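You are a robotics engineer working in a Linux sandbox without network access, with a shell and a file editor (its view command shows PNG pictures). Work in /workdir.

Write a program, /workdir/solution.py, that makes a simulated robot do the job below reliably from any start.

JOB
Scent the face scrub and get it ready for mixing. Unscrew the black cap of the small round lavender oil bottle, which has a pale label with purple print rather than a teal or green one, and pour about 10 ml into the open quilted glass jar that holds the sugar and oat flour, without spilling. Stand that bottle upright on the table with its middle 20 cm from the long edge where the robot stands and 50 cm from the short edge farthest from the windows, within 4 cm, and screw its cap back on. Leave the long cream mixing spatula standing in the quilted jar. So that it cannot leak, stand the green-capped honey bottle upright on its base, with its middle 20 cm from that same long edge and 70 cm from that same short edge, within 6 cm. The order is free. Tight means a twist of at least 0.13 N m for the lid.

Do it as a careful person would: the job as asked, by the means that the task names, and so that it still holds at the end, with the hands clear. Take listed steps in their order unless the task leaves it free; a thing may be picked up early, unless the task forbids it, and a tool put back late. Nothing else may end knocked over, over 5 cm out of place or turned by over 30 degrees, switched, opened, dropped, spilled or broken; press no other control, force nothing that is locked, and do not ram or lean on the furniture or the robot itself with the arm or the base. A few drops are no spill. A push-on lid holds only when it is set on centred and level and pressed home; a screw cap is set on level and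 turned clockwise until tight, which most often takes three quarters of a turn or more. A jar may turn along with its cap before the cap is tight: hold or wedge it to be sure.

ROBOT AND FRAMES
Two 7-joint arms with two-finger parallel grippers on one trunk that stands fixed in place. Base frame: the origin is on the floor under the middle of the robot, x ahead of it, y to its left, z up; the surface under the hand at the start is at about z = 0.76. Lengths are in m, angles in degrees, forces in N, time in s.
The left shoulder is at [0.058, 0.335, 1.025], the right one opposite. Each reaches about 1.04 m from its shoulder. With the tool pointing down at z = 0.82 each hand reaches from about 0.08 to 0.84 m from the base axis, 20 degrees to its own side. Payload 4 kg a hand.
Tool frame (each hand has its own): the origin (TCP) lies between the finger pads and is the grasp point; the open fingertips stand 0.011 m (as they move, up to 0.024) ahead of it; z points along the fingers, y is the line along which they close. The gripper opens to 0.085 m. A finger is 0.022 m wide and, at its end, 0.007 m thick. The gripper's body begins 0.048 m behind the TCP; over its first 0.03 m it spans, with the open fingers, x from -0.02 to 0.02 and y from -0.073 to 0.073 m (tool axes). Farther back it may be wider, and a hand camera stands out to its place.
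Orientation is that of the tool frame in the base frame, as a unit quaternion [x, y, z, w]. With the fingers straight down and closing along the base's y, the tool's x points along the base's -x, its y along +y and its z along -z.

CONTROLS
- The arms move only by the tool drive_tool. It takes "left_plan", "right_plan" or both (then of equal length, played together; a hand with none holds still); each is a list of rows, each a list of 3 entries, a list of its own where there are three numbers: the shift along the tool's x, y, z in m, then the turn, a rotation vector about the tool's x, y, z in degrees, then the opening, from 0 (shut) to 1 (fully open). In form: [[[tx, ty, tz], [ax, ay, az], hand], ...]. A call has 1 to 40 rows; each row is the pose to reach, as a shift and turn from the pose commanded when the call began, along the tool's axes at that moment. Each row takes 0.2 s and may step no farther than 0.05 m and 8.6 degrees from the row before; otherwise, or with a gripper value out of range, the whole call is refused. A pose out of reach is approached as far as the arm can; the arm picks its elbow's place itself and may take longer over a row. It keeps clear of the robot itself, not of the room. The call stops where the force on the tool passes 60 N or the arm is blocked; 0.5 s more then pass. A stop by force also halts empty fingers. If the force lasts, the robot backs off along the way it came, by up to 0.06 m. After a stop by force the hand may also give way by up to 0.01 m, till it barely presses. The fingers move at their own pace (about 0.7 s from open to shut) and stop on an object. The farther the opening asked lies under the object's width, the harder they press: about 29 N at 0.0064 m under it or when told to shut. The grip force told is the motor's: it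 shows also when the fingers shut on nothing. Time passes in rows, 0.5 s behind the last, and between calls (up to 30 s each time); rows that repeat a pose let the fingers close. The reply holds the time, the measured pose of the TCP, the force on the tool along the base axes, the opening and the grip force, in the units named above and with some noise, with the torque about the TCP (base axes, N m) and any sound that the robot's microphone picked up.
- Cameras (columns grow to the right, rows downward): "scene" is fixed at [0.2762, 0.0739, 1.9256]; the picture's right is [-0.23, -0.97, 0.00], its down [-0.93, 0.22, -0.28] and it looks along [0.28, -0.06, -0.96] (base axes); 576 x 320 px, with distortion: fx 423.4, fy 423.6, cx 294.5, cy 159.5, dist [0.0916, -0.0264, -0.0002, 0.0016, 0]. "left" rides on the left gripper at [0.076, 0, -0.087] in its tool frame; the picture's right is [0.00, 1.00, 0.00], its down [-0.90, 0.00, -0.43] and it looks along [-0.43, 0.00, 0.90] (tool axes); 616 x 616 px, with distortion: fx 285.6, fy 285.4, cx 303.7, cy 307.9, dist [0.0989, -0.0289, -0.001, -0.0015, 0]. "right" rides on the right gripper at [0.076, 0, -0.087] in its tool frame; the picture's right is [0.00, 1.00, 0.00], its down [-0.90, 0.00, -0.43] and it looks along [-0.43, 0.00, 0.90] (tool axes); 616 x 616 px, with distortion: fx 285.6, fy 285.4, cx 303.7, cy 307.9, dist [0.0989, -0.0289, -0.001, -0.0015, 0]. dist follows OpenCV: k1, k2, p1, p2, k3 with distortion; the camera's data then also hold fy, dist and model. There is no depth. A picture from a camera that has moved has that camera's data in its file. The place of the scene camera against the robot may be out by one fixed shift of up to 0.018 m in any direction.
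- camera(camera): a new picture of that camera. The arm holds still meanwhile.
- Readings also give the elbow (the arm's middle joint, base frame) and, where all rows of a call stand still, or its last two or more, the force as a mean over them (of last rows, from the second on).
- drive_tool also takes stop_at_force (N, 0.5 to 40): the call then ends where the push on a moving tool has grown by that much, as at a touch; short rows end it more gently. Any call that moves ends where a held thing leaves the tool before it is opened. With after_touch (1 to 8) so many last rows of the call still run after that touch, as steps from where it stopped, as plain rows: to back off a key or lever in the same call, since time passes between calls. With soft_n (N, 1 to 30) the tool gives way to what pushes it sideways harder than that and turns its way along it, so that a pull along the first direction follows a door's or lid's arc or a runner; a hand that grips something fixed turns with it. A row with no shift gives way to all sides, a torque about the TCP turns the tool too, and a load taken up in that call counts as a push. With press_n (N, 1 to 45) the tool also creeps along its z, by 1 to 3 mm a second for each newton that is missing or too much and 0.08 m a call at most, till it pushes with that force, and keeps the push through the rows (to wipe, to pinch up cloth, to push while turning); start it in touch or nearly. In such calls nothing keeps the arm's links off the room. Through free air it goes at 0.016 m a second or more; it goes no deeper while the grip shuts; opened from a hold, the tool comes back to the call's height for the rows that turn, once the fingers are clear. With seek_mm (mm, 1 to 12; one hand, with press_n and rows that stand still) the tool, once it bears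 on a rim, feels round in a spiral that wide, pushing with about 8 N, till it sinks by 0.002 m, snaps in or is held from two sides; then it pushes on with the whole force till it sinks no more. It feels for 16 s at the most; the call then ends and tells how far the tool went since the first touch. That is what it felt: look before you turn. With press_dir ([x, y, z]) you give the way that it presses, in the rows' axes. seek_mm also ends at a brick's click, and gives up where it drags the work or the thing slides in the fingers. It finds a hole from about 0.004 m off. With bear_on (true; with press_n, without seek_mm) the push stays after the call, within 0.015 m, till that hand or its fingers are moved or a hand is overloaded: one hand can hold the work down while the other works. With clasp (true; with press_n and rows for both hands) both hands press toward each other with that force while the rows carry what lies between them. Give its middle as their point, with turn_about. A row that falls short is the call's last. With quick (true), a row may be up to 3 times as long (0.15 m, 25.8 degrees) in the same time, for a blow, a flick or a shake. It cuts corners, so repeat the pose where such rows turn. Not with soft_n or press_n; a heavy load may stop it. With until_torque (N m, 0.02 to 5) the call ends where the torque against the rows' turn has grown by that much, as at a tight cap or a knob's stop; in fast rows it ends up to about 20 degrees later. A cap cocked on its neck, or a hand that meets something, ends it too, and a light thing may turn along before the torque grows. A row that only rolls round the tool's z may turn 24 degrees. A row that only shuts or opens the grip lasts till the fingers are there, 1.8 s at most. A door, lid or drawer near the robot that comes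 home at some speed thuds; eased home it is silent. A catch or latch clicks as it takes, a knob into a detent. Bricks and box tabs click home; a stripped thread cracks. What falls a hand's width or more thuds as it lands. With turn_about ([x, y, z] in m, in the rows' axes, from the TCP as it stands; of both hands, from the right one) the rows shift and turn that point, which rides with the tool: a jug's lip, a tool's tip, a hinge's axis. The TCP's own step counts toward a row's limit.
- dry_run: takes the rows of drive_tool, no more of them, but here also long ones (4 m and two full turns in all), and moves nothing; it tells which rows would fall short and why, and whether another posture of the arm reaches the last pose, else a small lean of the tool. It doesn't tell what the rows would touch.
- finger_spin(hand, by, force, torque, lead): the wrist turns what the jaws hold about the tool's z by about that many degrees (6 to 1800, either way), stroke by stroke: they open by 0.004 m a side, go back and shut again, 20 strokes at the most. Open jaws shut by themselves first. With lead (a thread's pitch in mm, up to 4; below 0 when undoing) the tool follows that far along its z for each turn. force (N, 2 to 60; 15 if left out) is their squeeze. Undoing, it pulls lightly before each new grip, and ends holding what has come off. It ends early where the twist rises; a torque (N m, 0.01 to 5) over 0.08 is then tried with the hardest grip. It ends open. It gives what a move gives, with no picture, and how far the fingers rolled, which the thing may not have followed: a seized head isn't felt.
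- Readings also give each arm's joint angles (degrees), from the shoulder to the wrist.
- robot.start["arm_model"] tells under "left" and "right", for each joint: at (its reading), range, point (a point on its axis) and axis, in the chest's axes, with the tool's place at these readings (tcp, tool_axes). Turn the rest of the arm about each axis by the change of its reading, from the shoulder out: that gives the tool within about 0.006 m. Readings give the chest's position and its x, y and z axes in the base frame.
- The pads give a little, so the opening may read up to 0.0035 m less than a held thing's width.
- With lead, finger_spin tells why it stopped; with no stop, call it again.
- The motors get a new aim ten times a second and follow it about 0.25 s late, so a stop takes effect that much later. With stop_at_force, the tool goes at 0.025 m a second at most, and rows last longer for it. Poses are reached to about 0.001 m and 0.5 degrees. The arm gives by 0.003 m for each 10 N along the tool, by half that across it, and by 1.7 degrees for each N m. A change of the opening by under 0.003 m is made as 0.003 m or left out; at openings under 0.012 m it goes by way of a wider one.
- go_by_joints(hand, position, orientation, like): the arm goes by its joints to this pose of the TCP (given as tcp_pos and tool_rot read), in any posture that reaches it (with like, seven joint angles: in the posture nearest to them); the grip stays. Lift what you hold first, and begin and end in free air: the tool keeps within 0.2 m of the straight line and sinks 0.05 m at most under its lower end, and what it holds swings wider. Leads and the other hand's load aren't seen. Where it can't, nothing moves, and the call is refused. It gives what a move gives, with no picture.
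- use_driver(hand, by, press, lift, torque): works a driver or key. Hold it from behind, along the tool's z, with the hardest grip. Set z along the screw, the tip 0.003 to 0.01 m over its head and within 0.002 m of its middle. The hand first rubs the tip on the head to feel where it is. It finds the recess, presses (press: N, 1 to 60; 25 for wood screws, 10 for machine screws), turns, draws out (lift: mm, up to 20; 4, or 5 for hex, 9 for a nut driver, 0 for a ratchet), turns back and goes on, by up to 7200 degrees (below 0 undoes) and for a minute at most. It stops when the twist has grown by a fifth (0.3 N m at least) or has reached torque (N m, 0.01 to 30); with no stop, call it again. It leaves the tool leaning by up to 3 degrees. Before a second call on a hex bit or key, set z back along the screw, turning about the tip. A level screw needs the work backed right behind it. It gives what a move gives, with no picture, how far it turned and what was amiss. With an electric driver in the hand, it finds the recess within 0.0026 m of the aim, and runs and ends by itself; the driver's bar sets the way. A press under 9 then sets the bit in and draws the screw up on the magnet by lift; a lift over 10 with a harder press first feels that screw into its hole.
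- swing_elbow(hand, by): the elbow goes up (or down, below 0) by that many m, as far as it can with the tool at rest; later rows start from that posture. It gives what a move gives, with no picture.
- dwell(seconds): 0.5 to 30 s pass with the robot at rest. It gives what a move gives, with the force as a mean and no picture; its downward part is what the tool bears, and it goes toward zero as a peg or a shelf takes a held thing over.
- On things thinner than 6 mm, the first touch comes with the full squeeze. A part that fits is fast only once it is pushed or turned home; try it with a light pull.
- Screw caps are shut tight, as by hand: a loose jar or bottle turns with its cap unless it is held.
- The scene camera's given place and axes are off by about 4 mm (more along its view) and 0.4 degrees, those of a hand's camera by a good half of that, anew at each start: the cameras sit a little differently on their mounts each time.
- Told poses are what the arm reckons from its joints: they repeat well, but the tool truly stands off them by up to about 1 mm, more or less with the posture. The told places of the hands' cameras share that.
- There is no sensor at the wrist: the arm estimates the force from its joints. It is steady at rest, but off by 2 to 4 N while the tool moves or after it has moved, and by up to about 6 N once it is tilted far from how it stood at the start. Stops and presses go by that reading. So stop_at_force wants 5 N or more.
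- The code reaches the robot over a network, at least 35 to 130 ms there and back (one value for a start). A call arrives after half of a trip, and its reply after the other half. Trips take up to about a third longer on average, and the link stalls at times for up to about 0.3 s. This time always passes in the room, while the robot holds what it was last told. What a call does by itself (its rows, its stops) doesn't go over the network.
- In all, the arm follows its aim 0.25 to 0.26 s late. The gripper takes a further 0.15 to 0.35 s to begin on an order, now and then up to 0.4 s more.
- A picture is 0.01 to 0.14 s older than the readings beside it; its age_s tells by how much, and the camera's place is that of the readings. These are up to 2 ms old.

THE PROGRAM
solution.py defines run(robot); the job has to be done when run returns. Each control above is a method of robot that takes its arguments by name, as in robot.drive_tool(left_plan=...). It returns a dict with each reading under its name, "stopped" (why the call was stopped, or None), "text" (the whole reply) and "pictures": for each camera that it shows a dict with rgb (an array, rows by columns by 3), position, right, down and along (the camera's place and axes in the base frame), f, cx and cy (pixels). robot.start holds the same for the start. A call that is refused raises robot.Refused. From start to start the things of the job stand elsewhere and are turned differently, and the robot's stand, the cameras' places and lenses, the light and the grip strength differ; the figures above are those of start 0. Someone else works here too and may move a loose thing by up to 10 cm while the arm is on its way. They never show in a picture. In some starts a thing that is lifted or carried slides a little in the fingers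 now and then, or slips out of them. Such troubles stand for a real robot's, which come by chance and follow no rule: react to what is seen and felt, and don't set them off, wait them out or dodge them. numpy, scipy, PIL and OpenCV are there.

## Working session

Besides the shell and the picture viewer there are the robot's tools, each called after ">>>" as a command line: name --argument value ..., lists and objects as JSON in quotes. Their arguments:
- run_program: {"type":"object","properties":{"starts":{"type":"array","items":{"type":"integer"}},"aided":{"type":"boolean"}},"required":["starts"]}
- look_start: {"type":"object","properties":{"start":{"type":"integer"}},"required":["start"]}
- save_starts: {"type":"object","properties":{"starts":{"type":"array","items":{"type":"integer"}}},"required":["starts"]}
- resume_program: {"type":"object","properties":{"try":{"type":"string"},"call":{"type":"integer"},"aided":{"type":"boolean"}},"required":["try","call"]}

Start 0 reads:
clock: 0.0
left_tcp_pos: [0.3078, 0.5759, 1.1693]
left_tool_rot: [0.001, 1.0, 0.0, 0.0]
left_ft_force: [0.0, 0.0, 0.0]
left_wrist_torque: [0.0, 0.0, 0.0]
left_gripper_width: 0.0853
left_grasp_force: 0.1
left_joint angles: [-22.6, 4.8, 25.3, 79.3, -2.1, 96.5, -132.3]
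left_elbow: [0.0931, 0.3499, 1.444]
right_tcp_pos: [0.4321, -0.1562, 1.1455]
right_tool_rot: [0.0, 1.0, 0.0, 0.0]
right_ft_force: [0.0, 0.0, 0.0]
right_wrist_torque: [0.0, 0.0, 0.0]
right_gripper_width: 0.0853
right_grasp_force: 0.1
right_joint angles: [1.1, 16.2, -34.0, 72.1, 8.9, 94.3, 146.7]
right_elbow: [0.1741, -0.3341, 1.4301]
chest position: [-0.0001, -0.0, 1.0248]
chest axes: [[1.0, -0.0002, 0.0], [0.0002, 1.0, 0.0], [0.0, 0.0, 1.0]]
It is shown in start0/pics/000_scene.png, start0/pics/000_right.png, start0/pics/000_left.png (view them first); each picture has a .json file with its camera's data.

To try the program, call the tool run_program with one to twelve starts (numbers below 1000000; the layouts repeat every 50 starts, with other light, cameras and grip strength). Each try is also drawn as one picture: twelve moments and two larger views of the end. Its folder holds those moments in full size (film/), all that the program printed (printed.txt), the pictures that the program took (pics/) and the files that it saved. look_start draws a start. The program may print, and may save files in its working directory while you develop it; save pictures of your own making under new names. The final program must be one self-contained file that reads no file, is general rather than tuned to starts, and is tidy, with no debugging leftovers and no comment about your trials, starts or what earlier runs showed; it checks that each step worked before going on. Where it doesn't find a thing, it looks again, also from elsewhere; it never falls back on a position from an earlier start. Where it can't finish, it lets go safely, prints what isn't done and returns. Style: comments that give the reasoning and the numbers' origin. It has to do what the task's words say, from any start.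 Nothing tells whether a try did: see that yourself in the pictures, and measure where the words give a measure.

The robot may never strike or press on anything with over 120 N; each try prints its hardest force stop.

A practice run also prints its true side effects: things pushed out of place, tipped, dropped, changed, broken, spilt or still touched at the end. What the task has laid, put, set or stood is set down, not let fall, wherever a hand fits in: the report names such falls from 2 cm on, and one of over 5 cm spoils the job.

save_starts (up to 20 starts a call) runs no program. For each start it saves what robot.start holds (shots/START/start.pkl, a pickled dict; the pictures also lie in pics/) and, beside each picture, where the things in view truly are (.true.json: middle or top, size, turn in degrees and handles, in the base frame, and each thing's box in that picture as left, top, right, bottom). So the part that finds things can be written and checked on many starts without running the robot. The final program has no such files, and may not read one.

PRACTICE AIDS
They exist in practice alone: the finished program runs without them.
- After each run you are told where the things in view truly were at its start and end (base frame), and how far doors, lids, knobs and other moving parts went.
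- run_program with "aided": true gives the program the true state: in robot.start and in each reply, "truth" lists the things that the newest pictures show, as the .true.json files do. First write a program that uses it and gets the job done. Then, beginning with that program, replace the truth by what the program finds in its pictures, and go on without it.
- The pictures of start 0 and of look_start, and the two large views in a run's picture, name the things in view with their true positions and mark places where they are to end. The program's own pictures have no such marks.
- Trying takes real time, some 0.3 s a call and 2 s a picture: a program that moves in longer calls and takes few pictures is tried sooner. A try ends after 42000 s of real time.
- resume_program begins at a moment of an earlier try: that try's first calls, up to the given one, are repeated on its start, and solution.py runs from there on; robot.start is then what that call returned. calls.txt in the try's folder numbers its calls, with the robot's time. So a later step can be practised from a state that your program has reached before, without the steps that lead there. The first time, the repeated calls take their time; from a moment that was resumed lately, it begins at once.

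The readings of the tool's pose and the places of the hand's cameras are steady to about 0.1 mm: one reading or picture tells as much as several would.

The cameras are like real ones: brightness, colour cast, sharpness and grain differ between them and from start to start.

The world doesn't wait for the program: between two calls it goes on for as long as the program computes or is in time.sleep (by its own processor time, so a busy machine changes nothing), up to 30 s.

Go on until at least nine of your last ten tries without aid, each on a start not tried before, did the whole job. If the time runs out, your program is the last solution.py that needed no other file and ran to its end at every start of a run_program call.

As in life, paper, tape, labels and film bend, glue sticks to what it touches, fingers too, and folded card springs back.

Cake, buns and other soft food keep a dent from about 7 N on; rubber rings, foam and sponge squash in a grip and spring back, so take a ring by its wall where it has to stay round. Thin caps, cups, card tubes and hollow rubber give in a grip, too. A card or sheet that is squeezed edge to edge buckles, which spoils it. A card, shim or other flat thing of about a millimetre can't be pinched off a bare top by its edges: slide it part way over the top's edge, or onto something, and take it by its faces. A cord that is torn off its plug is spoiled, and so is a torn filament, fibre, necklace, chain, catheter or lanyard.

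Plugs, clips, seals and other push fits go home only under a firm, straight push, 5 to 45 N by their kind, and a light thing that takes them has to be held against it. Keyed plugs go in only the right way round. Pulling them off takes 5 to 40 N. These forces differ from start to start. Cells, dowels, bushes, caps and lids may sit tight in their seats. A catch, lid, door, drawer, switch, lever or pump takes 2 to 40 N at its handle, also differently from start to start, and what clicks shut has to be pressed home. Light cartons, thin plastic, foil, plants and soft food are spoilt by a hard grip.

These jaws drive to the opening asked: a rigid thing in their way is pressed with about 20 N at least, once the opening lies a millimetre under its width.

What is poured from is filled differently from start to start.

```bash
cd /workdir; ls -laR . | head -50; cat start0/pics/*.json; nproc; free -g; python3 -V; pip list 2>/dev/null
```

```text
.:
total 16
drwxr-xr-x  4 agent agent 4096 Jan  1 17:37 .
drwxr-xr-x 22 root  root  4096 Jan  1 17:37 ..
drwxr-xr-x  2 agent agent 4096 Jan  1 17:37 pics
drwxr-xr-x  3 agent agent 4096 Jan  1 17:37 start0

./pics:
total 8
drwxr-xr-x 2 agent agent 4096 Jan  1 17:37 .
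drwxr-xr-x 4 agent agent 4096 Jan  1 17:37 ..

./start0:
total 12
drwxr-xr-x 3 agent agent 4096 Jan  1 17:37 .
drwxr-xr-x 4 agent agent 4096 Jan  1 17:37 ..
drwxr-xr-x 2 agent agent 4096 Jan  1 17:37 pics

./start0/pics:
total 1244
drwxr-xr-x 2 agent agent   4096 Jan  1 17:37 .
drwxr-xr-x 3 agent agent   4096 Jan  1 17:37 ..
-rw-r--r-- 1 agent agent    273 Jan  1  1970 000_left.json
-rw-r--r-- 1 agent agent 456834 Jan  1  1970 000_left.png
-rw-r--r-- 1 agent agent    275 Jan  1  1970 000_right.json
-rw-r--r-- 1 agent agent 487760 Jan  1  1970 000_right.png
-rw-r--r-- 1 agent agent    278 Jan  1  1970 000_scene.json
-rw-r--r-- 1 agent agent 299281 Jan  1  1970 000_scene.png
{"position": [0.2326, 0.5756, 1.2566], "right": [0.0016, 1.0, 0.001], "down": [0.9027, -0.0018, 0.4301], "along": [0.4301, 0.0002, -0.9027], "f": 285.6, "cx": 303.7, "cy": 307.9, "fy": 285.4, "dist": [0.0989, -0.0289, -0.001, -0.0015, 0], "model": "radial", "age_s": 0.036}{"position": [0.3564, -0.1568, 1.2317], "right": [-0.0001, 1.0, 0.0021], "down": [0.9025, -0.0008, 0.4306], "along": [0.4306, 0.0019, -0.9025], "f": 285.6, "cx": 303.7, "cy": 307.9, "fy": 285.4, "dist": [0.0989, -0.0289, -0.001, -0.0015, 0], "model": "radial", "age_s": 0.05}{"position": [0.2762, 0.0739, 1.9256], "right": [-0.2283, -0.9736, 0.0], "down": [-0.9336, 0.2189, -0.2836], "along": [0.2761, -0.0647, -0.9589], "f": 423.4, "cx": 294.5, "cy": 159.5, "fy": 423.6, "dist": [0.0916, -0.0264, -0.0002, 0.0016, 0], "model": "radial", "age_s": 0.064}2
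               total        used        free      shared  buff/cache   available
Mem:               3           0           3           0           0           3
Swap:              0           0           0
Python 3.13.15
```

View /workdir/start0/pics/000_scene.png

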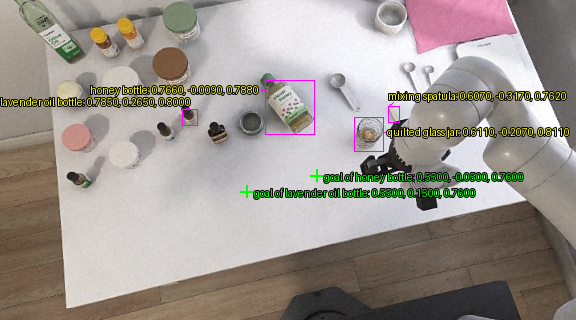

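View /workdir/start0/pics/000_right.png

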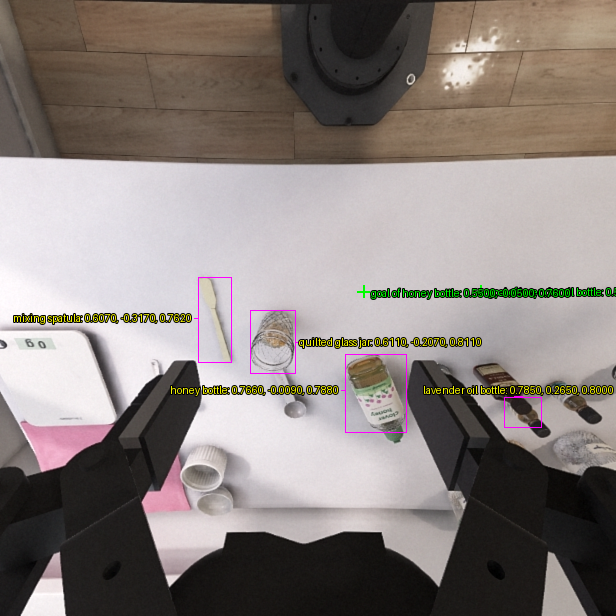

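View /workdir/start0/pics/000_left.png

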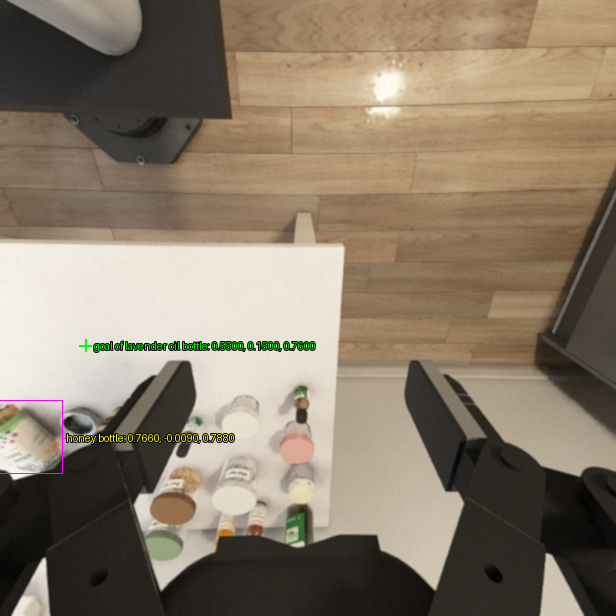

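>>> save_starts --starts '[0,1,2,3,4,5,6,7,8,9,10,11,12,13,14,15,16,17,18,19]'

```text
shots/0: start.pkl, pics/000_scene.true.json, pics/000_right.true.json, pics/000_left.true.json
shots/1: start.pkl, pics/000_scene.true.json, pics/000_right.true.json, pics/000_left.true.json
shots/2: start.pkl, pics/000_scene.true.json, pics/000_right.true.json, pics/000_left.true.json
shots/3: start.pkl, pics/000_scene.true.json, pics/000_right.true.json, pics/000_left.true.json
shots/4: start.pkl, pics/000_scene.true.json, pics/000_right.true.json, pics/000_left.true.json
shots/5: start.pkl, pics/000_scene.true.json, pics/000_right.true.json, pics/000_left.true.json
shots/6: start.pkl, pics/000_scene.true.json, pics/000_right.true.json, pics/000_left.true.json
shots/7: start.pkl, pics/000_scene.true.json, pics/000_right.true.json, pics/000_left.true.json
shots/8: start.pkl, pics/000_scene.true.json, pics/000_right.true.json, pics/000_left.true.json
shots/9: start.pkl, pics/000_scene.true.json, pics/000_right.true.json, pics/000_left.true.json
shots/10: start.pkl, pics/000_scene.true.json, pics/000_right.true.json, pics/000_left.true.json
shots/11: start.pkl, pics/000_scene.true.json, pics/000_right.true.json, pics/000_left.true.json
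shots/12: start.pkl, pics/000_scene.true.json, pics/000_right.true.json, pics/000_left.true.json
shots/13: start.pkl, pics/000_scene.true.json, pics/000_right.true.json, pics/000_left.true.json
shots/14: start.pkl, pics/000_scene.true.json, pics/000_right.true.json, pics/000_left.true.json
shots/15: start.pkl, pics/000_scene.true.json, pics/000_right.true.json, pics/000_left.true.json
shots/16: start.pkl, pics/000_scene.true.json, pics/000_right.true.json, pics/000_left.true.json
shots/17: start.pkl, pics/000_scene.true.json, pics/000_right.true.json, pics/000_left.true.json
shots/18: start.pkl, pics/000_scene.true.json, pics/000_right.true.json, pics/000_left.true.json
shots/19: start.pkl, pics/000_scene.true.json, pics/000_right.true.json, pics/000_left.true.json
```

```bash
cd /workdir; ls . shots shots/0 shots/0/pics; cat shots/0/pics/*.true.json; python3 -c "
import pickle
d=pickle.load(open('shots/0/start.pkl','rb'))
for k,v in d.items():
    if k=='pictures':
        for c,p in v.items(): print(c,{a:(b if a!='rgb' else b.shape) for a,b in p.items()})
    else: print(k,v)
"
```

```text
.:
pics
shots
start0

shots:
0
1
10
11
12
13
14
15
16
17
18
19
2
3
4
5
6
7
8
9

shots/0:
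pics
start.pkl

shots/0/pics:
000_left.json
000_left.png
000_left.true.json
000_right.json
000_right.png
000_right.true.json
000_scene.json
000_scene.png
000_scene.true.json
{"time_s": 0.0, "things": [{"name": "lavender oil bottle", "centre": [0.785, 0.265, 0.8], "size": [0.032, 0.032, 0.08], "yaw": -80.0, "tilt": 0, "foot_top_z": [0.76, 0.84]}, {"name": "quilted glass jar", "centre": [0.611, -0.207, 0.811], "size": [0.066, 0.066, 0.101], "yaw": 60.0, "tilt": 0, "foot_top_z": [0.76, 0.861]}, {"name": "mixing spatula", "centre": [0.607, -0.317, 0.762], "size": [0.175, 0.021, 0.005], "yaw": -173.0, "tilt": 0, "foot_top_z": [0.76, 0.765]}, {"name": "honey bottle", "centre": [0.766, -0.009, 0.788], "size": [0.076, 0.056, 0.178], "yaw": -66.0, "tilt": 90, "foot_top_z": [0.76, 0.816], "box": [-15, 400, 62, 473]}]}{"time_s": 0.0, "things": [{"name": "lavender oil bottle", "centre": [0.785, 0.265, 0.8], "size": [0.032, 0.032, 0.08], "yaw": -80.0, "tilt": 0, "foot_top_z": [0.76, 0.84], "box": [504, 397, 541, 427]}, {"name": "quilted glass jar", "centre": [0.611, -0.207, 0.811], "size": [0.066, 0.066, 0.101], "yaw": 60.0, "tilt": 0, "foot_top_z": [0.76, 0.861], "box": [250, 310, 295, 373]}, {"name": "mixing spatula", "centre": [0.607, -0.317, 0.762], "size": [0.175, 0.021, 0.005], "yaw": -173.0, "tilt": 0, "foot_top_z": [0.76, 0.765], "box": [198, 277, 231, 362]}, {"name": "honey bottle", "centre": [0.766, -0.009, 0.788], "size": [0.076, 0.056, 0.178], "yaw": -66.0, "tilt": 90, "foot_top_z": [0.76, 0.816], "box": [345, 354, 406, 432]}]}{"time_s": 0.0, "things": [{"name": "lavender oil bottle", "centre": [0.785, 0.265, 0.8], "size": [0.032, 0.032, 0.08], "yaw": -80.0, "tilt": 0, "foot_top_z": [0.76, 0.84], "box": [182, 109, 197, 125]}, {"name": "quilted glass jar", "centre": [0.611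, -0.207, 0.811], "size": [0.066, 0.066, 0.101], "yaw": 60.0, "tilt": 0, "foot_top_z": [0.76, 0.861], "box": [354, 117, 383, 151]}, {"name": "mixing spatula", "centre": [0.607, -0.317, 0.762], "size": [0.175, 0.021, 0.005], "yaw": -173.0, "tilt": 0, "foot_top_z": [0.76, 0.765], "box": [388, 106, 399, 122]}, {"name": "honey bottle", "centre": [0.766, -0.009, 0.788], "size": [0.076, 0.056, 0.178], "yaw": -66.0, "tilt": 90, "foot_top_z": [0.76, 0.816], "box": [265, 80, 314, 134]}]}stopped None
text clock: 0.0
left_tcp_pos: [0.3078, 0.5759, 1.1693]
left_tool_rot: [0.001, 1.0, 0.0, 0.0]
left_ft_force: [0.0, 0.0, 0.0]
left_wrist_torque: [0.0, 0.0, 0.0]
left_gripper_width: 0.0853
left_grasp_force: 0.1
left_joint angles: [-22.6, 4.8, 25.3, 79.3, -2.1, 96.5, -132.3]
left_elbow: [0.0931, 0.3499, 1.444]
right_tcp_pos: [0.4321, -0.1562, 1.1455]
right_tool_rot: [0.0, 1.0, 0.0, 0.0]
right_ft_force: [0.0, 0.0, 0.0]
right_wrist_torque: [0.0, 0.0, 0.0]
right_gripper_width: 0.0853
right_grasp_force: 0.1
right_joint angles: [1.1, 16.2, -34.0, 72.1, 8.9, 94.3, 146.7]
right_elbow: [0.1741, -0.3341, 1.4301]
chest position: [-0.0001, -0.0, 1.0248]
chest axes: [[1.0, -0.0002, 0.0], [0.0002, 1.0, 0.0], [0.0, 0.0, 1.0]]
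clock 0.0
left_tcp_pos [0.3078, 0.5759, 1.1693]
left_tool_rot [0.001, 1.0, 0.0, 0.0]
left_ft_force [0.0, 0.0, 0.0]
left_wrist_torque [0.0, 0.0, 0.0]
left_gripper_width 0.0853
left_grasp_force 0.1
left_joint angles [-22.6, 4.8, 25.3, 79.3, -2.1, 96.5, -132.3]
left_elbow [0.0931, 0.3499, 1.444]
right_tcp_pos [0.4321, -0.1562, 1.1455]
right_tool_rot [0.0, 1.0, 0.0, 0.0]
right_ft_force [0.0, 0.0, 0.0]
right_wrist_torque [0.0, 0.0, 0.0]
right_gripper_width 0.0853
right_grasp_force 0.1
right_joint angles [1.1, 16.2, -34.0, 72.1, 8.9, 94.3, 146.7]
right_elbow [0.1741, -0.3341, 1.4301]
chest position [-0.0001, -0.0, 1.0248]
chest axes [[1.0, -0.0002, 0.0], [0.0002, 1.0, 0.0], [0.0, 0.0, 1.0]]
scene {'position': array([0.2762, 0.0739, 1.9256]), 'right': array([-0.2283, -0.9736,  0.    ]), 'down': array([-0.9336,  0.2189, -0.2836]), 'along': array([ 0.2761, -0.0647, -0.9589]), 'f': 423.4, 'cx': 294.5, 'cy': 159.5, 'fy': 423.6, 'dist': array([ 0.0916, -0.0264, -0.0002,  0.0016,  0.    ]), 'model': 'radial', 'age_s': 0.064, 'rgb': (320, 576, 3)}
right {'position': array([ 0.3564, -0.1568,  1.2317]), 'right': array([-1.0e-04,  1.0e+00,  2.1e-03]), 'down': array([ 9.025e-01, -8.000e-04,  4.306e-01]), 'along': array([ 0.4306,  0.0019, -0.9025]), 'f': 285.6, 'cx': 303.7, 'cy': 307.9, 'fy': 285.4, 'dist': array([ 0.0989, -0.0289, -0.001 , -0.0015,  0.    ]), 'model': 'radial', 'age_s': 0.05, 'rgb': (616, 616, 3)}
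left {'position': array([0.2326, 0.5756, 1.2566]), 'right': array([0.0016, 1.    , 0.001 ]), 'down': array([ 0.9027, -0.0018,  0.4301]), 'along': array([ 4.301e-01,  2.000e-04, -9.027e-01]), 'f': 285.6, 'cx': 303.7, 'cy': 307.9, 'fy': 285.4, 'dist': array([ 0.0989, -0.0289, -0.001 , -0.0015,  0.    ]), 'model': 'radial', 'age_s': 0.036, 'rgb': (616, 616, 3)}
arm_model {'left': {'at': [-22.61, 4.76, 25.34, 79.25, -2.05, 96.47, -132.31], 'range': [[-175.0, 175.0], [-126.0, 126.0], [-175.0, 175.0], [2.0, 145.0], [-175.0, 175.0], [-117.0, 117.0], [-175.0, 175.0]], 'point': [[0.06, 0.33, -0.1284], [0.0579, 0.335, 0.0], [0.0716, 0.3476, 0.2097], [0.0924, 0.35, 0.4191], [0.2367, 0.4988, 0.4422], [0.3078, 0.5764, 0.4541], [0.3078, 0.5762, 0.2867]], 'axis': [[0.0, 0.0, -1.0], [-0.3844, 0.9232, 0.0], [0.0766, 0.0319, 0.9966], [-0.7412, 0.6704, 0.0355], [0.6695, 0.7343, 0.1122], [-0.739, 0.6738, 0.0], [-0.0003, -0.0004, -1.0]], 'slides': [False, False, False, False, False, False, False], 'tcp': [0.3078, 0.5762, 0.1446], 'tool_axes': [[-1.0, 0.0009, 0.0003], [0.0009, 1.0, -0.0004], [-0.0003, -0.0004, -1.0]]}, 'right': {'at': [1.13, 16.15, -33.96, 72.07, 8.94, 94.32, 146.69], 'range': [[-175.0, 175.0], [-126.0, 126.0], [-175.0, 175.0], [2.0, 145.0], [-175.0, 175.0], [-117.0, 117.0], [-175.0, 175.0]], 'point': [[0.06, -0.33, -0.1284], [0.0601, -0.3354, 0.0], [0.1188, -0.3406, 0.2021], [0.1738, -0.3342, 0.4051], [0.3439, -0.2148, 0.422], [0.432, -0.1566, 0.4301], [0.432, -0.1563, 0.2626]], 'axis': [[0.0, 0.0, 1.0], [-0.0197, 0.9998, 0.0], [-0.2782, -0.0055, -0.9605], [-0.5528, 0.8187, 0.1554], [-0.833, -0.548, -0.0761], [-0.5496, 0.8354, 0.0004], [-0.0005, -0.0008, 1.0]], 'slides': [False, False, False, False, False, False, False], 'tcp': [0.4321, -0.1562, 0.1206], 'tool_axes': [[-1.0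, -0.0005, -0.0005], [-0.0005, 1.0, 0.0008], [0.0005, 0.0008, -1.0]]}}
```

>>> save_starts --starts '[20,21,22,23,24,25,26,27,28,29,30,31,32,33,34,35,36,37,38,39]'

```text
shots/20: start.pkl, pics/000_scene.true.json, pics/000_right.true.json, pics/000_left.true.json
shots/21: start.pkl, pics/000_scene.true.json, pics/000_right.true.json, pics/000_left.true.json
shots/22: start.pkl, pics/000_scene.true.json, pics/000_right.true.json, pics/000_left.true.json
shots/23: start.pkl, pics/000_scene.true.json, pics/000_right.true.json, pics/000_left.true.json
shots/24: start.pkl, pics/000_scene.true.json, pics/000_right.true.json, pics/000_left.true.json
shots/25: start.pkl, pics/000_scene.true.json, pics/000_right.true.json, pics/000_left.true.json
shots/26: start.pkl, pics/000_scene.true.json, pics/000_right.true.json, pics/000_left.true.json
shots/27: start.pkl, pics/000_scene.true.json, pics/000_right.true.json, pics/000_left.true.json
shots/28: start.pkl, pics/000_scene.true.json, pics/000_right.true.json, pics/000_left.true.json
shots/29: start.pkl, pics/000_scene.true.json, pics/000_right.true.json, pics/000_left.true.json
shots/30: start.pkl, pics/000_scene.true.json, pics/000_right.true.json, pics/000_left.true.json
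shots/31: start.pkl, pics/000_scene.true.json, pics/000_right.true.json, pics/000_left.true.json
shots/32: start.pkl, pics/000_scene.true.json, pics/000_right.true.json, pics/000_left.true.json
shots/33: start.pkl, pics/000_scene.true.json, pics/000_right.true.json, pics/000_left.true.json
shots/34: start.pkl, pics/000_scene.true.json, pics/000_right.true.json, pics/000_left.true.json
shots/35: start.pkl, pics/000_scene.true.json, pics/000_right.true.json, pics/000_left.true.json
shots/36: start.pkl, pics/000_scene.true.json, pics/000_right.true.json, pics/000_left.true.json
shots/37: start.pkl, pics/000_scene.true.json, pics/000_right.true.json, pics/000_left.true.json
shots/38: start.pkl, pics/000_scene.true.json, pics/000_right.true.json, pics/000_left.true.json
shots/39: start.pkl, pics/000_scene.true.json, pics/000_right.true.json, pics/000_left.true.json
```

```bash
cd /workdir; mkdir -p v; cat > sheet.py <<'E'
import pickle,json,cv2,numpy as np,sys
def sheet(ims,cols,path):
    h=max(i.shape[0] for i in ims);w=max(i.shape[1] for i in ims)
    rows=(len(ims)+cols-1)//cols
    S=np.zeros((rows*h,cols*w,3),np.uint8)
    for k,i in enumerate(ims):
        S[k//cols*h:k//cols*h+i.shape[0],k%cols*w:k%cols*w+i.shape[1]]=i
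    cv2.imwrite(path,S[...,::-1])
E
python3 -c "
from sheet import *
ims=[]
for s in range(20):
    d=pickle.load(open(f'shots/{s}/start.pkl','rb'))
    ims.append(d['pictures']['scene']['rgb'])
    T={}
    for c in ['scene','left','right']:
        for t in json.load(open(f'shots/{s}/pics/000_{c}.true.json'))['things']: T[t['name']]=t
    print(s,d['left_tcp_pos'],d['right_tcp_pos'],d['pictures']['scene']['position'], d['chest position'])
    for n,t in sorted(T.items()): print('    ',n,t['centre'],t['size'],t['yaw'],t['tilt'])
sheet(ims[:12],3,'v/a.png')
"
```

```text
0 [0.3078, 0.5759, 1.1693] [0.4321, -0.1562, 1.1455] [0.2762 0.0739 1.9256] [-0.0001, -0.0, 1.0248]
     honey bottle [0.766, -0.009, 0.788] [0.076, 0.056, 0.178] -66.0 90
     lavender oil bottle [0.785, 0.265, 0.8] [0.032, 0.032, 0.08] -80.0 0
     mixing spatula [0.607, -0.317, 0.762] [0.175, 0.021, 0.005] -173.0 0
     quilted glass jar [0.611, -0.207, 0.811] [0.066, 0.066, 0.101] 60.0 0
1 [0.4188, 0.3455, 1.1242] [0.4527, -0.082, 1.0721] [ 0.4443 -0.472   1.5555] [0.0, 0.0, 1.025]
     honey bottle [0.766, 0.091, 0.788] [0.076, 0.056, 0.178] -66.0 90
     large measuring spoon [0.765, -0.092, 0.769] [0.134, 0.046, 0.018] 20.0 0
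     lavender oil bottle [0.785, 0.365, 0.8] [0.032, 0.032, 0.08] -80.0 0
     lid [0.75, 0.435, 0.834] [0.024, 0.024, 0.018] -105.0 0
     mixing spatula [0.58, -0.157, 0.762] [0.175, 0.021, 0.005] 87.0 0
     quilted glass jar [0.94, 0.091, 0.811] [0.066, 0.066, 0.101] 142.0 0
     vanilla cap [0.71, 0.295, 0.858] [0.024, 0.024, 0.015] -78.0 0
     vanilla extract bottle [0.71, 0.295, 0.811] [0.046, 0.025, 0.102] -78.0 0Traceback (most recent call last):
  File "<string>", line 11, in <module>
    for n,t in sorted(T.items()): print('    ',n,t['centre'],t['size'],t['yaw'],t['tilt'])
                                                 ~^^^^^^^^^^
KeyError: 'centre'
```

View /workdir/v/a.png

```text
The path /workdir/v/a.png does not exist. Please provide a valid path.
```

```bash
cd /workdir; python3 -c "
from sheet import *
ims=[]
for s in range(40):
    d=pickle.load(open(f'shots/{s}/start.pkl','rb'))
    ims.append(d['pictures']['scene']['rgb'])
    T={}
    for c in ['scene','left','right']:
        for t in json.load(open(f'shots/{s}/pics/000_{c}.true.json'))['things']: T[t['name']]=t
    print(s,d['left_tcp_pos'],d['right_tcp_pos'],d['pictures']['scene']['position'], d['chest position'])
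    for n,t in sorted(T.items()): 
        if s==1: print(t)
        if n in ('honey bottle','lavender oil bottle','mixing spatula','quilted glass jar'): print('    ',n[:8],t.get('centre'),t.get('yaw'),t.get('tilt'))
sheet(ims[:12],3,'v/a.png')
sheet(ims[12:24],3,'v/b.png')
sheet(ims[24:36],3,'v/c.png')
"
```

```text
0 [0.3078, 0.5759, 1.1693] [0.4321, -0.1562, 1.1455] [0.2762 0.0739 1.9256] [-0.0001, -0.0, 1.0248]
     honey bo [0.766, -0.009, 0.788] -66.0 90
     lavender [0.785, 0.265, 0.8] -80.0 0
     mixing s [0.607, -0.317, 0.762] -173.0 0
     quilted  [0.611, -0.207, 0.811] 60.0 0
1 [0.4188, 0.3455, 1.1242] [0.4527, -0.082, 1.0721] [ 0.4443 -0.472   1.5555] [0.0, 0.0, 1.025]
{'name': 'honey bottle', 'centre': [0.766, 0.091, 0.788], 'size': [0.076, 0.056, 0.178], 'yaw': -66.0, 'tilt': 90, 'foot_top_z': [0.76, 0.816], 'box': [367, 367, 433, 458]}
     honey bo [0.766, 0.091, 0.788] -66.0 90
{'name': 'large measuring spoon', 'centre': [0.765, -0.092, 0.769], 'size': [0.134, 0.046, 0.018], 'yaw': 20.0, 'tilt': 0, 'foot_top_z': [0.76, 0.777], 'box': [281, 379, 321, 440]}
{'name': 'lavender oil bottle', 'centre': [0.785, 0.365, 0.8], 'size': [0.032, 0.032, 0.08], 'yaw': -80.0, 'tilt': 0, 'foot_top_z': [0.76, 0.84], 'box': [549, 424, 596, 453]}
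     lavender [0.785, 0.365, 0.8] -80.0 0
{'name': 'lid', 'centre': [0.75, 0.435, 0.834], 'size': [0.024, 0.024, 0.018], 'yaw': -105.0, 'tilt': 0, 'foot_top_z': [0.825, 0.843]}
{'name': 'mixing spatula', 'centre': [0.58, -0.157, 0.762], 'size': [0.175, 0.021, 0.005], 'yaw': 87.0, 'tilt': 0, 'foot_top_z': [0.76, 0.765], 'box': [197, 309, 313, 325]}
     mixing s [0.58, -0.157, 0.762] 87.0 0
{'name': 'quilted glass jar', 'centre': [0.94, 0.091, 0.811], 'size': [0.066, 0.066, 0.101], 'yaw': 142.0, 'tilt': 0, 'foot_top_z': [0.76, 0.861], 'box': [375, 463, 427, 543]}
     quilted  [0.94, 0.091, 0.811] 142.0 0
{'name': 'vanilla cap', 'centre': [0.71, 0.295, 0.858], 'size': [0.024, 0.024, 0.015], 'yaw': -78.0, 'tilt': 0, 'foot_top_z': [0.85, 0.865], 'box': [567, 422, 597, 444]}
{'name': 'vanilla extract bottle', 'centre': [0.71, 0.295, 0.811], 'size': [0.046, 0.025, 0.102], 'yaw': -78.0, 'tilt': 0, 'foot_top_z': [0.76, 0.862], 'box': [514, 378, 583, 431]}
{'name': 'white table', 'top': [0.75, 0.05, 0.76], 'size': [1.36, 0.76], 'yaw': -90.0}
2 [0.2769, 0.5998, 1.1275] [0.4493, -0.0994, 1.0716] [0.2006 0.2165 1.8764] [0.0001, 0.0001, 1.0249]
     honey bo [0.716, 0.041, 0.788] -66.0 90
     lavender [0.735, 0.315, 0.8] -80.0 0
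     mixing s [0.585, -0.169, 0.762] 95.0 0
     quilted  [0.872, -0.099, 0.811] 82.0 0
3 [0.3864, 0.2496, 1.145] [0.4389, -0.137, 1.0723] [0.1332 0.6416 1.2253] [0.0, -0.0, 1.0246]
     honey bo [0.716, 0.041, 0.788] -66.0 90
     lavender [0.735, 0.315, 0.8] -80.0 0
     mixing s [0.482, -0.22, 0.762] 73.0 0
     quilted  [0.918, -0.058, 0.811] 26.0 0
4 [0.375, 0.2656, 1.1767] [0.3666, -0.0816, 1.1824] [0.3033 0.1317 1.7257] [0.0, -0.0, 1.0249]
     honey bo [0.716, 0.041, 0.788] -66.0 90
     lavender [0.735, 0.315, 0.8] -80.0 0
     mixing s [0.53, -0.178, 0.762] 110.0 0
     quilted  [0.895, -0.016, 0.811] 180.0 0
5 [0.2574, 0.6134, 1.125] [0.3709, -0.0604, 1.1538] [0.3152 0.1127 1.9125] [0.0, -0.0, 1.0249]
     honey bo [0.766, 0.091, 0.788] -66.0 90
     lavender [0.785, 0.365, 0.8] -80.0 0
     mixing s [0.638, -0.091, 0.762] -103.0 0
     quilted  [0.944, -0.022, 0.811] 40.0 0
6 [0.2827, 0.5972, 1.1282] [0.4292, -0.1646, 1.1364] [0.2371 0.0636 1.9172] [0.0, -0.0001, 1.0248]
     honey bo [0.716, 0.041, 0.788] -66.0 90
     lavender [0.735, 0.315, 0.8] -80.0 0
     mixing s [0.581, -0.247, 0.762] 107.0 0
     quilted  [0.858, -0.116, 0.811] -134.0 0
7 [0.4063, 0.2156, 1.1106] [0.3581, -0.1149, 1.1521] [ 0.0906 -0.6663  1.9081] [0.0002, -0.0001, 1.0248]
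     honey bo [0.666, -0.009, 0.788] -66.0 90
     lavender [0.685, 0.265, 0.8] -80.0 0
     mixing s [0.508, -0.346, 0.762] -127.0 0
     quilted  [0.834, -0.019, 0.811] 37.0 0
8 [0.2614, 0.6145, 1.1786] [0.3696, -0.0668, 1.1554] [0.2372 0.0571 2.0052] [0.0001, -0.0, 1.0246]
     honey bo [0.766, 0.091, 0.788] -66.0 90
     lavender [0.785, 0.365, 0.8] -80.0 0
     mixing s [0.539, -0.36, 0.762] -39.0 0
     quilted  [0.982, 0.108, 0.811] -16.0 0
9 [0.4182, 0.1909, 1.1436] [0.3615, -0.1026, 1.1589] [ 0.3003 -0.2844  1.769 ] [-0.0003, 0.0001, 1.0248]
     honey bo [0.716, 0.041, 0.788] -66.0 90
     lavender [0.735, 0.315, 0.8] -80.0 0
     mixing s [0.548, -0.311, 0.762] -70.0 0
     quilted  [0.519, -0.153, 0.811] -110.0 0
10 [0.4281, 0.1678, 1.1165] [0.349, -0.1383, 1.1624] [ 0.178  -0.3529  2.0515] [0.0, -0.0001, 1.0249]
     honey bo [0.716, -0.009, 0.788] -66.0 90
     lavender [0.735, 0.265, 0.8] -80.0 0
     mixing s [0.507, -0.216, 0.762] -36.0 0
     quilted  [0.652, -0.312, 0.811] 21.0 0
11 [0.3962, 0.2331, 1.1298] [0.4269, -0.1695, 1.1337] [ 0.1529 -0.0935  2.186 ] [-0.0, -0.0002, 1.0249]
     honey bo [0.716, -0.009, 0.788] -66.0 90
     lavender [0.735, 0.265, 0.8] -80.0 0
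     mixing s [0.826, -0.334, 0.762] 79.0 0
     quilted  [0.846, -0.165, 0.811] 131.0 0
12 [0.4171, 0.1936, 1.131] [0.4391, -0.1354, 1.1326] [ 0.2607 -0.7807  1.149 ] [-0.0001, -0.0001, 1.0248]
     honey bo [0.666, 0.041, 0.788] -66.0 90
     lavender [0.685, 0.315, 0.8] -80.0 0
     mixing s [0.497, -0.247, 0.762] -173.0 0
     quilted  [0.866, -0.188, 0.811] 175.0 0
13 [0.4325, 0.3297, 1.0998] [0.3664, -0.0859, 1.1525] [ 0.4029 -0.6603  1.4617] [0.0, 0.0001, 1.0247]
     honey bo [0.716, 0.091, 0.788] -66.0 90
     lavender [0.735, 0.365, 0.8] -80.0 0
     mixing s [0.468, -0.261, 0.762] 119.0 0
     quilted  [0.921, 0.077, 0.811] 38.0 0
14 [0.4641, 0.2827, 1.0927] [0.3569, -0.1191, 1.1631] [ 0.4032 -0.6529  1.5235] [0.0, 0.0, 1.0249]
     honey bo [0.716, 0.041, 0.788] -66.0 90
     lavender [0.735, 0.315, 0.8] -80.0 0
     mixing s [0.592, -0.297, 0.762] -105.0 0
     quilted  [0.872, -0.101, 0.811] 85.0 0
15 [0.3627, 0.283, 1.1429] [0.3759, -0.0231, 1.1071] [0.3172 0.0881 1.7312] [0.0001, -0.0002, 1.025]
     honey bo [0.716, 0.091, 0.788] -66.0 90
     lavender [0.735, 0.365, 0.8] -80.0 0
     mixing s [0.575, -0.056, 0.762] 97.0 0
     quilted  [0.907, 0.101, 0.811] -173.0 0
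16 [0.299, 0.5858, 1.1832] [0.3614, -0.106, 1.1685] [0.1947 0.1901 1.901 ] [0.0001, -0.0001, 1.0247]
     honey bo [0.716, -0.009, 0.788] -66.0 90
     lavender [0.735, 0.265, 0.8] -80.0 0
     mixing s [0.548, -0.294, 0.762] 161.0 0
     quilted  [0.711, -0.099, 0.811] -90.0 0
17 [0.4568, 0.2943, 1.0951] [0.3694, -0.0693, 1.1621] [ 0.103 -0.139  2.158] [0.0001, 0.0001, 1.0248]
     honey bo [0.666, 0.091, 0.788] -66.0 90
     lavender [0.685, 0.365, 0.8] -80.0 0
     mixing s [0.84, -0.133, 0.762] -134.0 0
     quilted  [0.829, 0.083, 0.811] -25.0 0
18 [0.4019, 0.2225, 1.1417] [0.3672, -0.0799, 1.1386] [ 0.322  -0.9074  1.7505] [-0.0001, 0.0001, 1.0248]
     honey bo [0.716, 0.091, 0.788] -66.0 90
     lavender [0.735, 0.365, 0.8] -80.0 0
     mixing s [0.511, -0.294, 0.762] -95.0 0
     quilted  [0.892, -0.084, 0.811] -117.0 0
19 [0.2828, 0.5976, 1.1367] [0.3491, -0.1392, 1.1564] [-0.0537  0.9596  1.839 ] [0.0001, 0.0001, 1.0247]
     honey bo [0.716, 0.041, 0.788] -66.0 90
     lavender [0.735, 0.315, 0.8] -80.0 0
     mixing s [0.494, -0.097, 0.762] -43.0 0
     quilted  [0.863, -0.178, 0.811] 108.0 0
20 [0.3783, 0.2618, 1.1732] [0.4335, -0.1533, 1.1151] [0.2206 0.6331 1.4355] [-0.0001, 0.0001, 1.0249]
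     honey bo [0.716, 0.041, 0.788] -66.0 90
     lavender [0.735, 0.315, 0.8] -80.0 0
     mixing s [0.505, -0.234, 0.762] -180.0 0
     quilted  [0.944, 0.003, 0.811] -92.0 0
21 [0.3818, 0.2561, 1.1623] [0.428, -0.1669, 1.1093] [0.3183 0.0096 1.7843] [0.0002, 0.0002, 1.0248]
     honey bo [0.766, 0.041, 0.788] -66.0 90
     lavender [0.785, 0.315, 0.8] -80.0 0
     mixing s [0.632, -0.277, 0.762] -83.0 0
     quilted  [0.611, -0.127, 0.811] 170.0 0
22 [0.4413, 0.3177, 1.1114] [0.3695, -0.0693, 1.1805] [0.271  0.1284 1.7521] [0.0, -0.0001, 1.0247]
     honey bo [0.666, 0.041, 0.788] -66.0 90
     lavender [0.685, 0.315, 0.8] -80.0 0
     mixing s [0.488, -0.125, 0.762] 135.0 0
     quilted  [0.796, -0.082, 0.811] 2.0 0
23 [0.2678, 0.612, 1.1945] [0.4501, -0.092, 1.1132] [-0.1502 -0.7804  2.2804] [0.0003, 0.0, 1.0249]
     honey bo [0.716, 0.091, 0.788] -66.0 90
     lavender [0.735, 0.365, 0.8] -80.0 0
     mixing s [0.465, -0.276, 0.762] 1.0 0
     quilted  [0.541, -0.094, 0.811] -28.0 0
24 [0.2784, 0.6021, 1.1179] [0.4363, -0.1451, 1.1117] [ 0.3287 -0.502   1.6628] [0.0, -0.0, 1.0249]
     honey bo [0.766, 0.091, 0.788] -66.0 90
     lavender [0.785, 0.365, 0.8] -80.0 0
     mixing s [0.471, -0.209, 0.762] 124.0 0
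     quilted  [0.75, -0.214, 0.811] -153.0 0
25 [0.2806, 0.5983, 1.1145] [0.452, -0.0851, 1.0718] [ 0.3132 -0.019   1.9257] [-0.0001, 0.0002, 1.0249]
     honey bo [0.766, 0.041, 0.788] -66.0 90
     lavender [0.785, 0.315, 0.8] -80.0 0
     mixing s [0.693, -0.246, 0.762] -25.0 0
     quilted  [0.944, -0.059, 0.811] -150.0 0
26 [0.2881, 0.5957, 1.183] [0.4259, -0.1716, 1.1483] [-0.0517 -0.9277  1.6546] [-0.0, 0.0001, 1.0248]
     honey bo [0.666, -0.009, 0.788] -66.0 90
     lavender [0.685, 0.265, 0.8] -80.0 0
     mixing s [0.503, -0.297, 0.762] -99.0 0
     quilted  [0.836, 0.025, 0.811] 104.0 0
27 [0.4015, 0.223, 1.1246] [0.3444, -0.1512, 1.1631] [ 0.3089 -0.0567  1.7581] [0.0001, -0.0, 1.0248]
     honey bo [0.716, -0.009, 0.788] -66.0 90
     lavender [0.735, 0.265, 0.8] -80.0 0
     mixing s [0.484, -0.178, 0.762] -102.0 0
     quilted  [0.859, -0.151, 0.811] 98.0 0
28 [0.3731, 0.2695, 1.1799] [0.3733, -0.0463, 1.109] [ 0.3561 -0.1234  1.7366] [-0.0, 0.0001, 1.0248]
     honey bo [0.716, 0.091, 0.788] -66.0 90
     lavender [0.735, 0.365, 0.8] -80.0 0
     mixing s [0.46, -0.16, 0.762] 124.0 0
     quilted  [0.889, 0.041, 0.811] -131.0 0
29 [0.2693, 0.6105, 1.1919] [0.3679, -0.0795, 1.1735] [0.1317 0.5821 1.7814] [0.0, 0.0001, 1.0249]
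     honey bo [0.716, 0.041, 0.788] -66.0 90
     lavender [0.735, 0.315, 0.8] -80.0 0
     mixing s [0.609, -0.242, 0.762] 180.0 0
     quilted  [0.872, 0.089, 0.811] 8.0 0
30 [0.3357, 0.1699, 1.2013] [0.3706, -0.0641, 1.1867] [-0.0519  0.6881  1.7891] [0.0001, -0.0, 1.0247]
     honey bo [0.666, 0.041, 0.788] -66.0 90
     lavender [0.685, 0.315, 0.8] -80.0 0
     mixing s [0.511, -0.182, 0.762] 66.0 0
     quilted  [0.852, -0.12, 0.811] -45.0 0
31 [0.3657, 0.2788, 1.1928] [0.3656, -0.0891, 1.1724] [ 0.19   -0.5667  1.373 ] [-0.0, -0.0, 1.0249]
     honey bo [0.716, 0.041, 0.788] -66.0 90
     lavender [0.735, 0.315, 0.8] -80.0 0
     mixing s [0.563, -0.161, 0.762] 73.0 0
     quilted  [0.711, -0.049, 0.811] -90.0 0
32 [0.4135, 0.2001, 1.1449] [0.3562, -0.1207, 1.1503] [ 0.4302 -0.662   1.3635] [0.0001, -0.0001, 1.0249]
     honey bo [0.716, 0.041, 0.788] -66.0 90
     lavender [0.735, 0.315, 0.8] -80.0 0
     mixing s [0.535, -0.191, 0.762] 42.0 0
     quilted  [0.711, -0.049, 0.811] -90.0 0
33 [0.2545, 0.6164, 1.1591] [0.4545, -0.0703, 1.0993] [0.2508 0.1982 1.9236] [-0.0001, -0.0001, 1.0249]
     honey bo [0.766, 0.091, 0.788] -66.0 90
     lavender [0.785, 0.365, 0.8] -80.0 0
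     mixing s [0.7, -0.192, 0.762] 166.0 0
     quilted  [0.93, 0.081, 0.811] -35.0 0
34 [0.3905, 0.2428, 1.1482] [0.36, -0.1092, 1.1582] [0.0337 0.9207 1.6174] [0.0002, 0.0, 1.0247]
     honey bo [0.666, 0.041, 0.788] -66.0 90
     lavender [0.685, 0.315, 0.8] -80.0 0
     mixing s [0.632, -0.273, 0.762] -178.0 0
     quilted  [0.798, -0.108, 0.811] 151.0 0
35 [0.2801, 0.6004, 1.0953] [0.4461, -0.1109, 1.1067] [ 0.4166 -0.5783  1.5208] [0.0, -0.0001, 1.0249]
     honey bo [0.716, 0.041, 0.788] -66.0 90
     lavender [0.735, 0.315, 0.8] -80.0 0
     mixing s [0.568, -0.124, 0.762] 99.0 0
     quilted  [0.912, -0.121, 0.811] -172.0 0
36 [0.3914, 0.2409, 1.1317] [0.4287, -0.1661, 1.1355] [ 0.4557 -0.7144  1.4998] [0.0, -0.0, 1.0248]
     honey bo [0.766, 0.041, 0.788] -66.0 90
     lavender [0.785, 0.315, 0.8] -80.0 0
     mixing s [0.931, -0.192, 0.762] -27.0 0
     quilted  [0.775, -0.266, 0.811] 154.0 0
37 [0.3939, 0.2377, 1.1573] [0.443, -0.1256, 1.1149] [ 0.1925 -0.1933  2.0971] [-0.0, 0.0001, 1.0247]
     honey bo [0.716, 0.041, 0.788] -66.0 90
     lavender [0.735, 0.315, 0.8] -80.0 0
     mixing s [0.567, -0.255, 0.762] 92.0 0
     quilted  [0.848, -0.2, 0.811] 157.0 0
38 [0.3929, 0.2386, 1.1805] [0.355, -0.1242, 1.1937] [0.2754 0.5716 1.4874] [-0.0, -0.0, 1.0249]
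     honey bo [0.716, 0.041, 0.788] -66.0 90
     lavender [0.735, 0.315, 0.8] -80.0 0
     mixing s [0.512, -0.311, 0.762] 81.0 0
     quilted  [0.952, -0.01, 0.811] 21.0 0
39 [0.3977, 0.2304, 1.1789] [0.4165, -0.1942, 1.1446] [ 0.3362 -0.2282  1.7679] [0.0001, 0.0001, 1.0247]
     honey bo [0.716, -0.009, 0.788] -66.0 90
     lavender [0.735, 0.265, 0.8] -80.0 0
     mixing s [0.543, -0.332, 0.762] -89.0 0
     quilted  [0.87, -0.104, 0.811] -82.0 0
```

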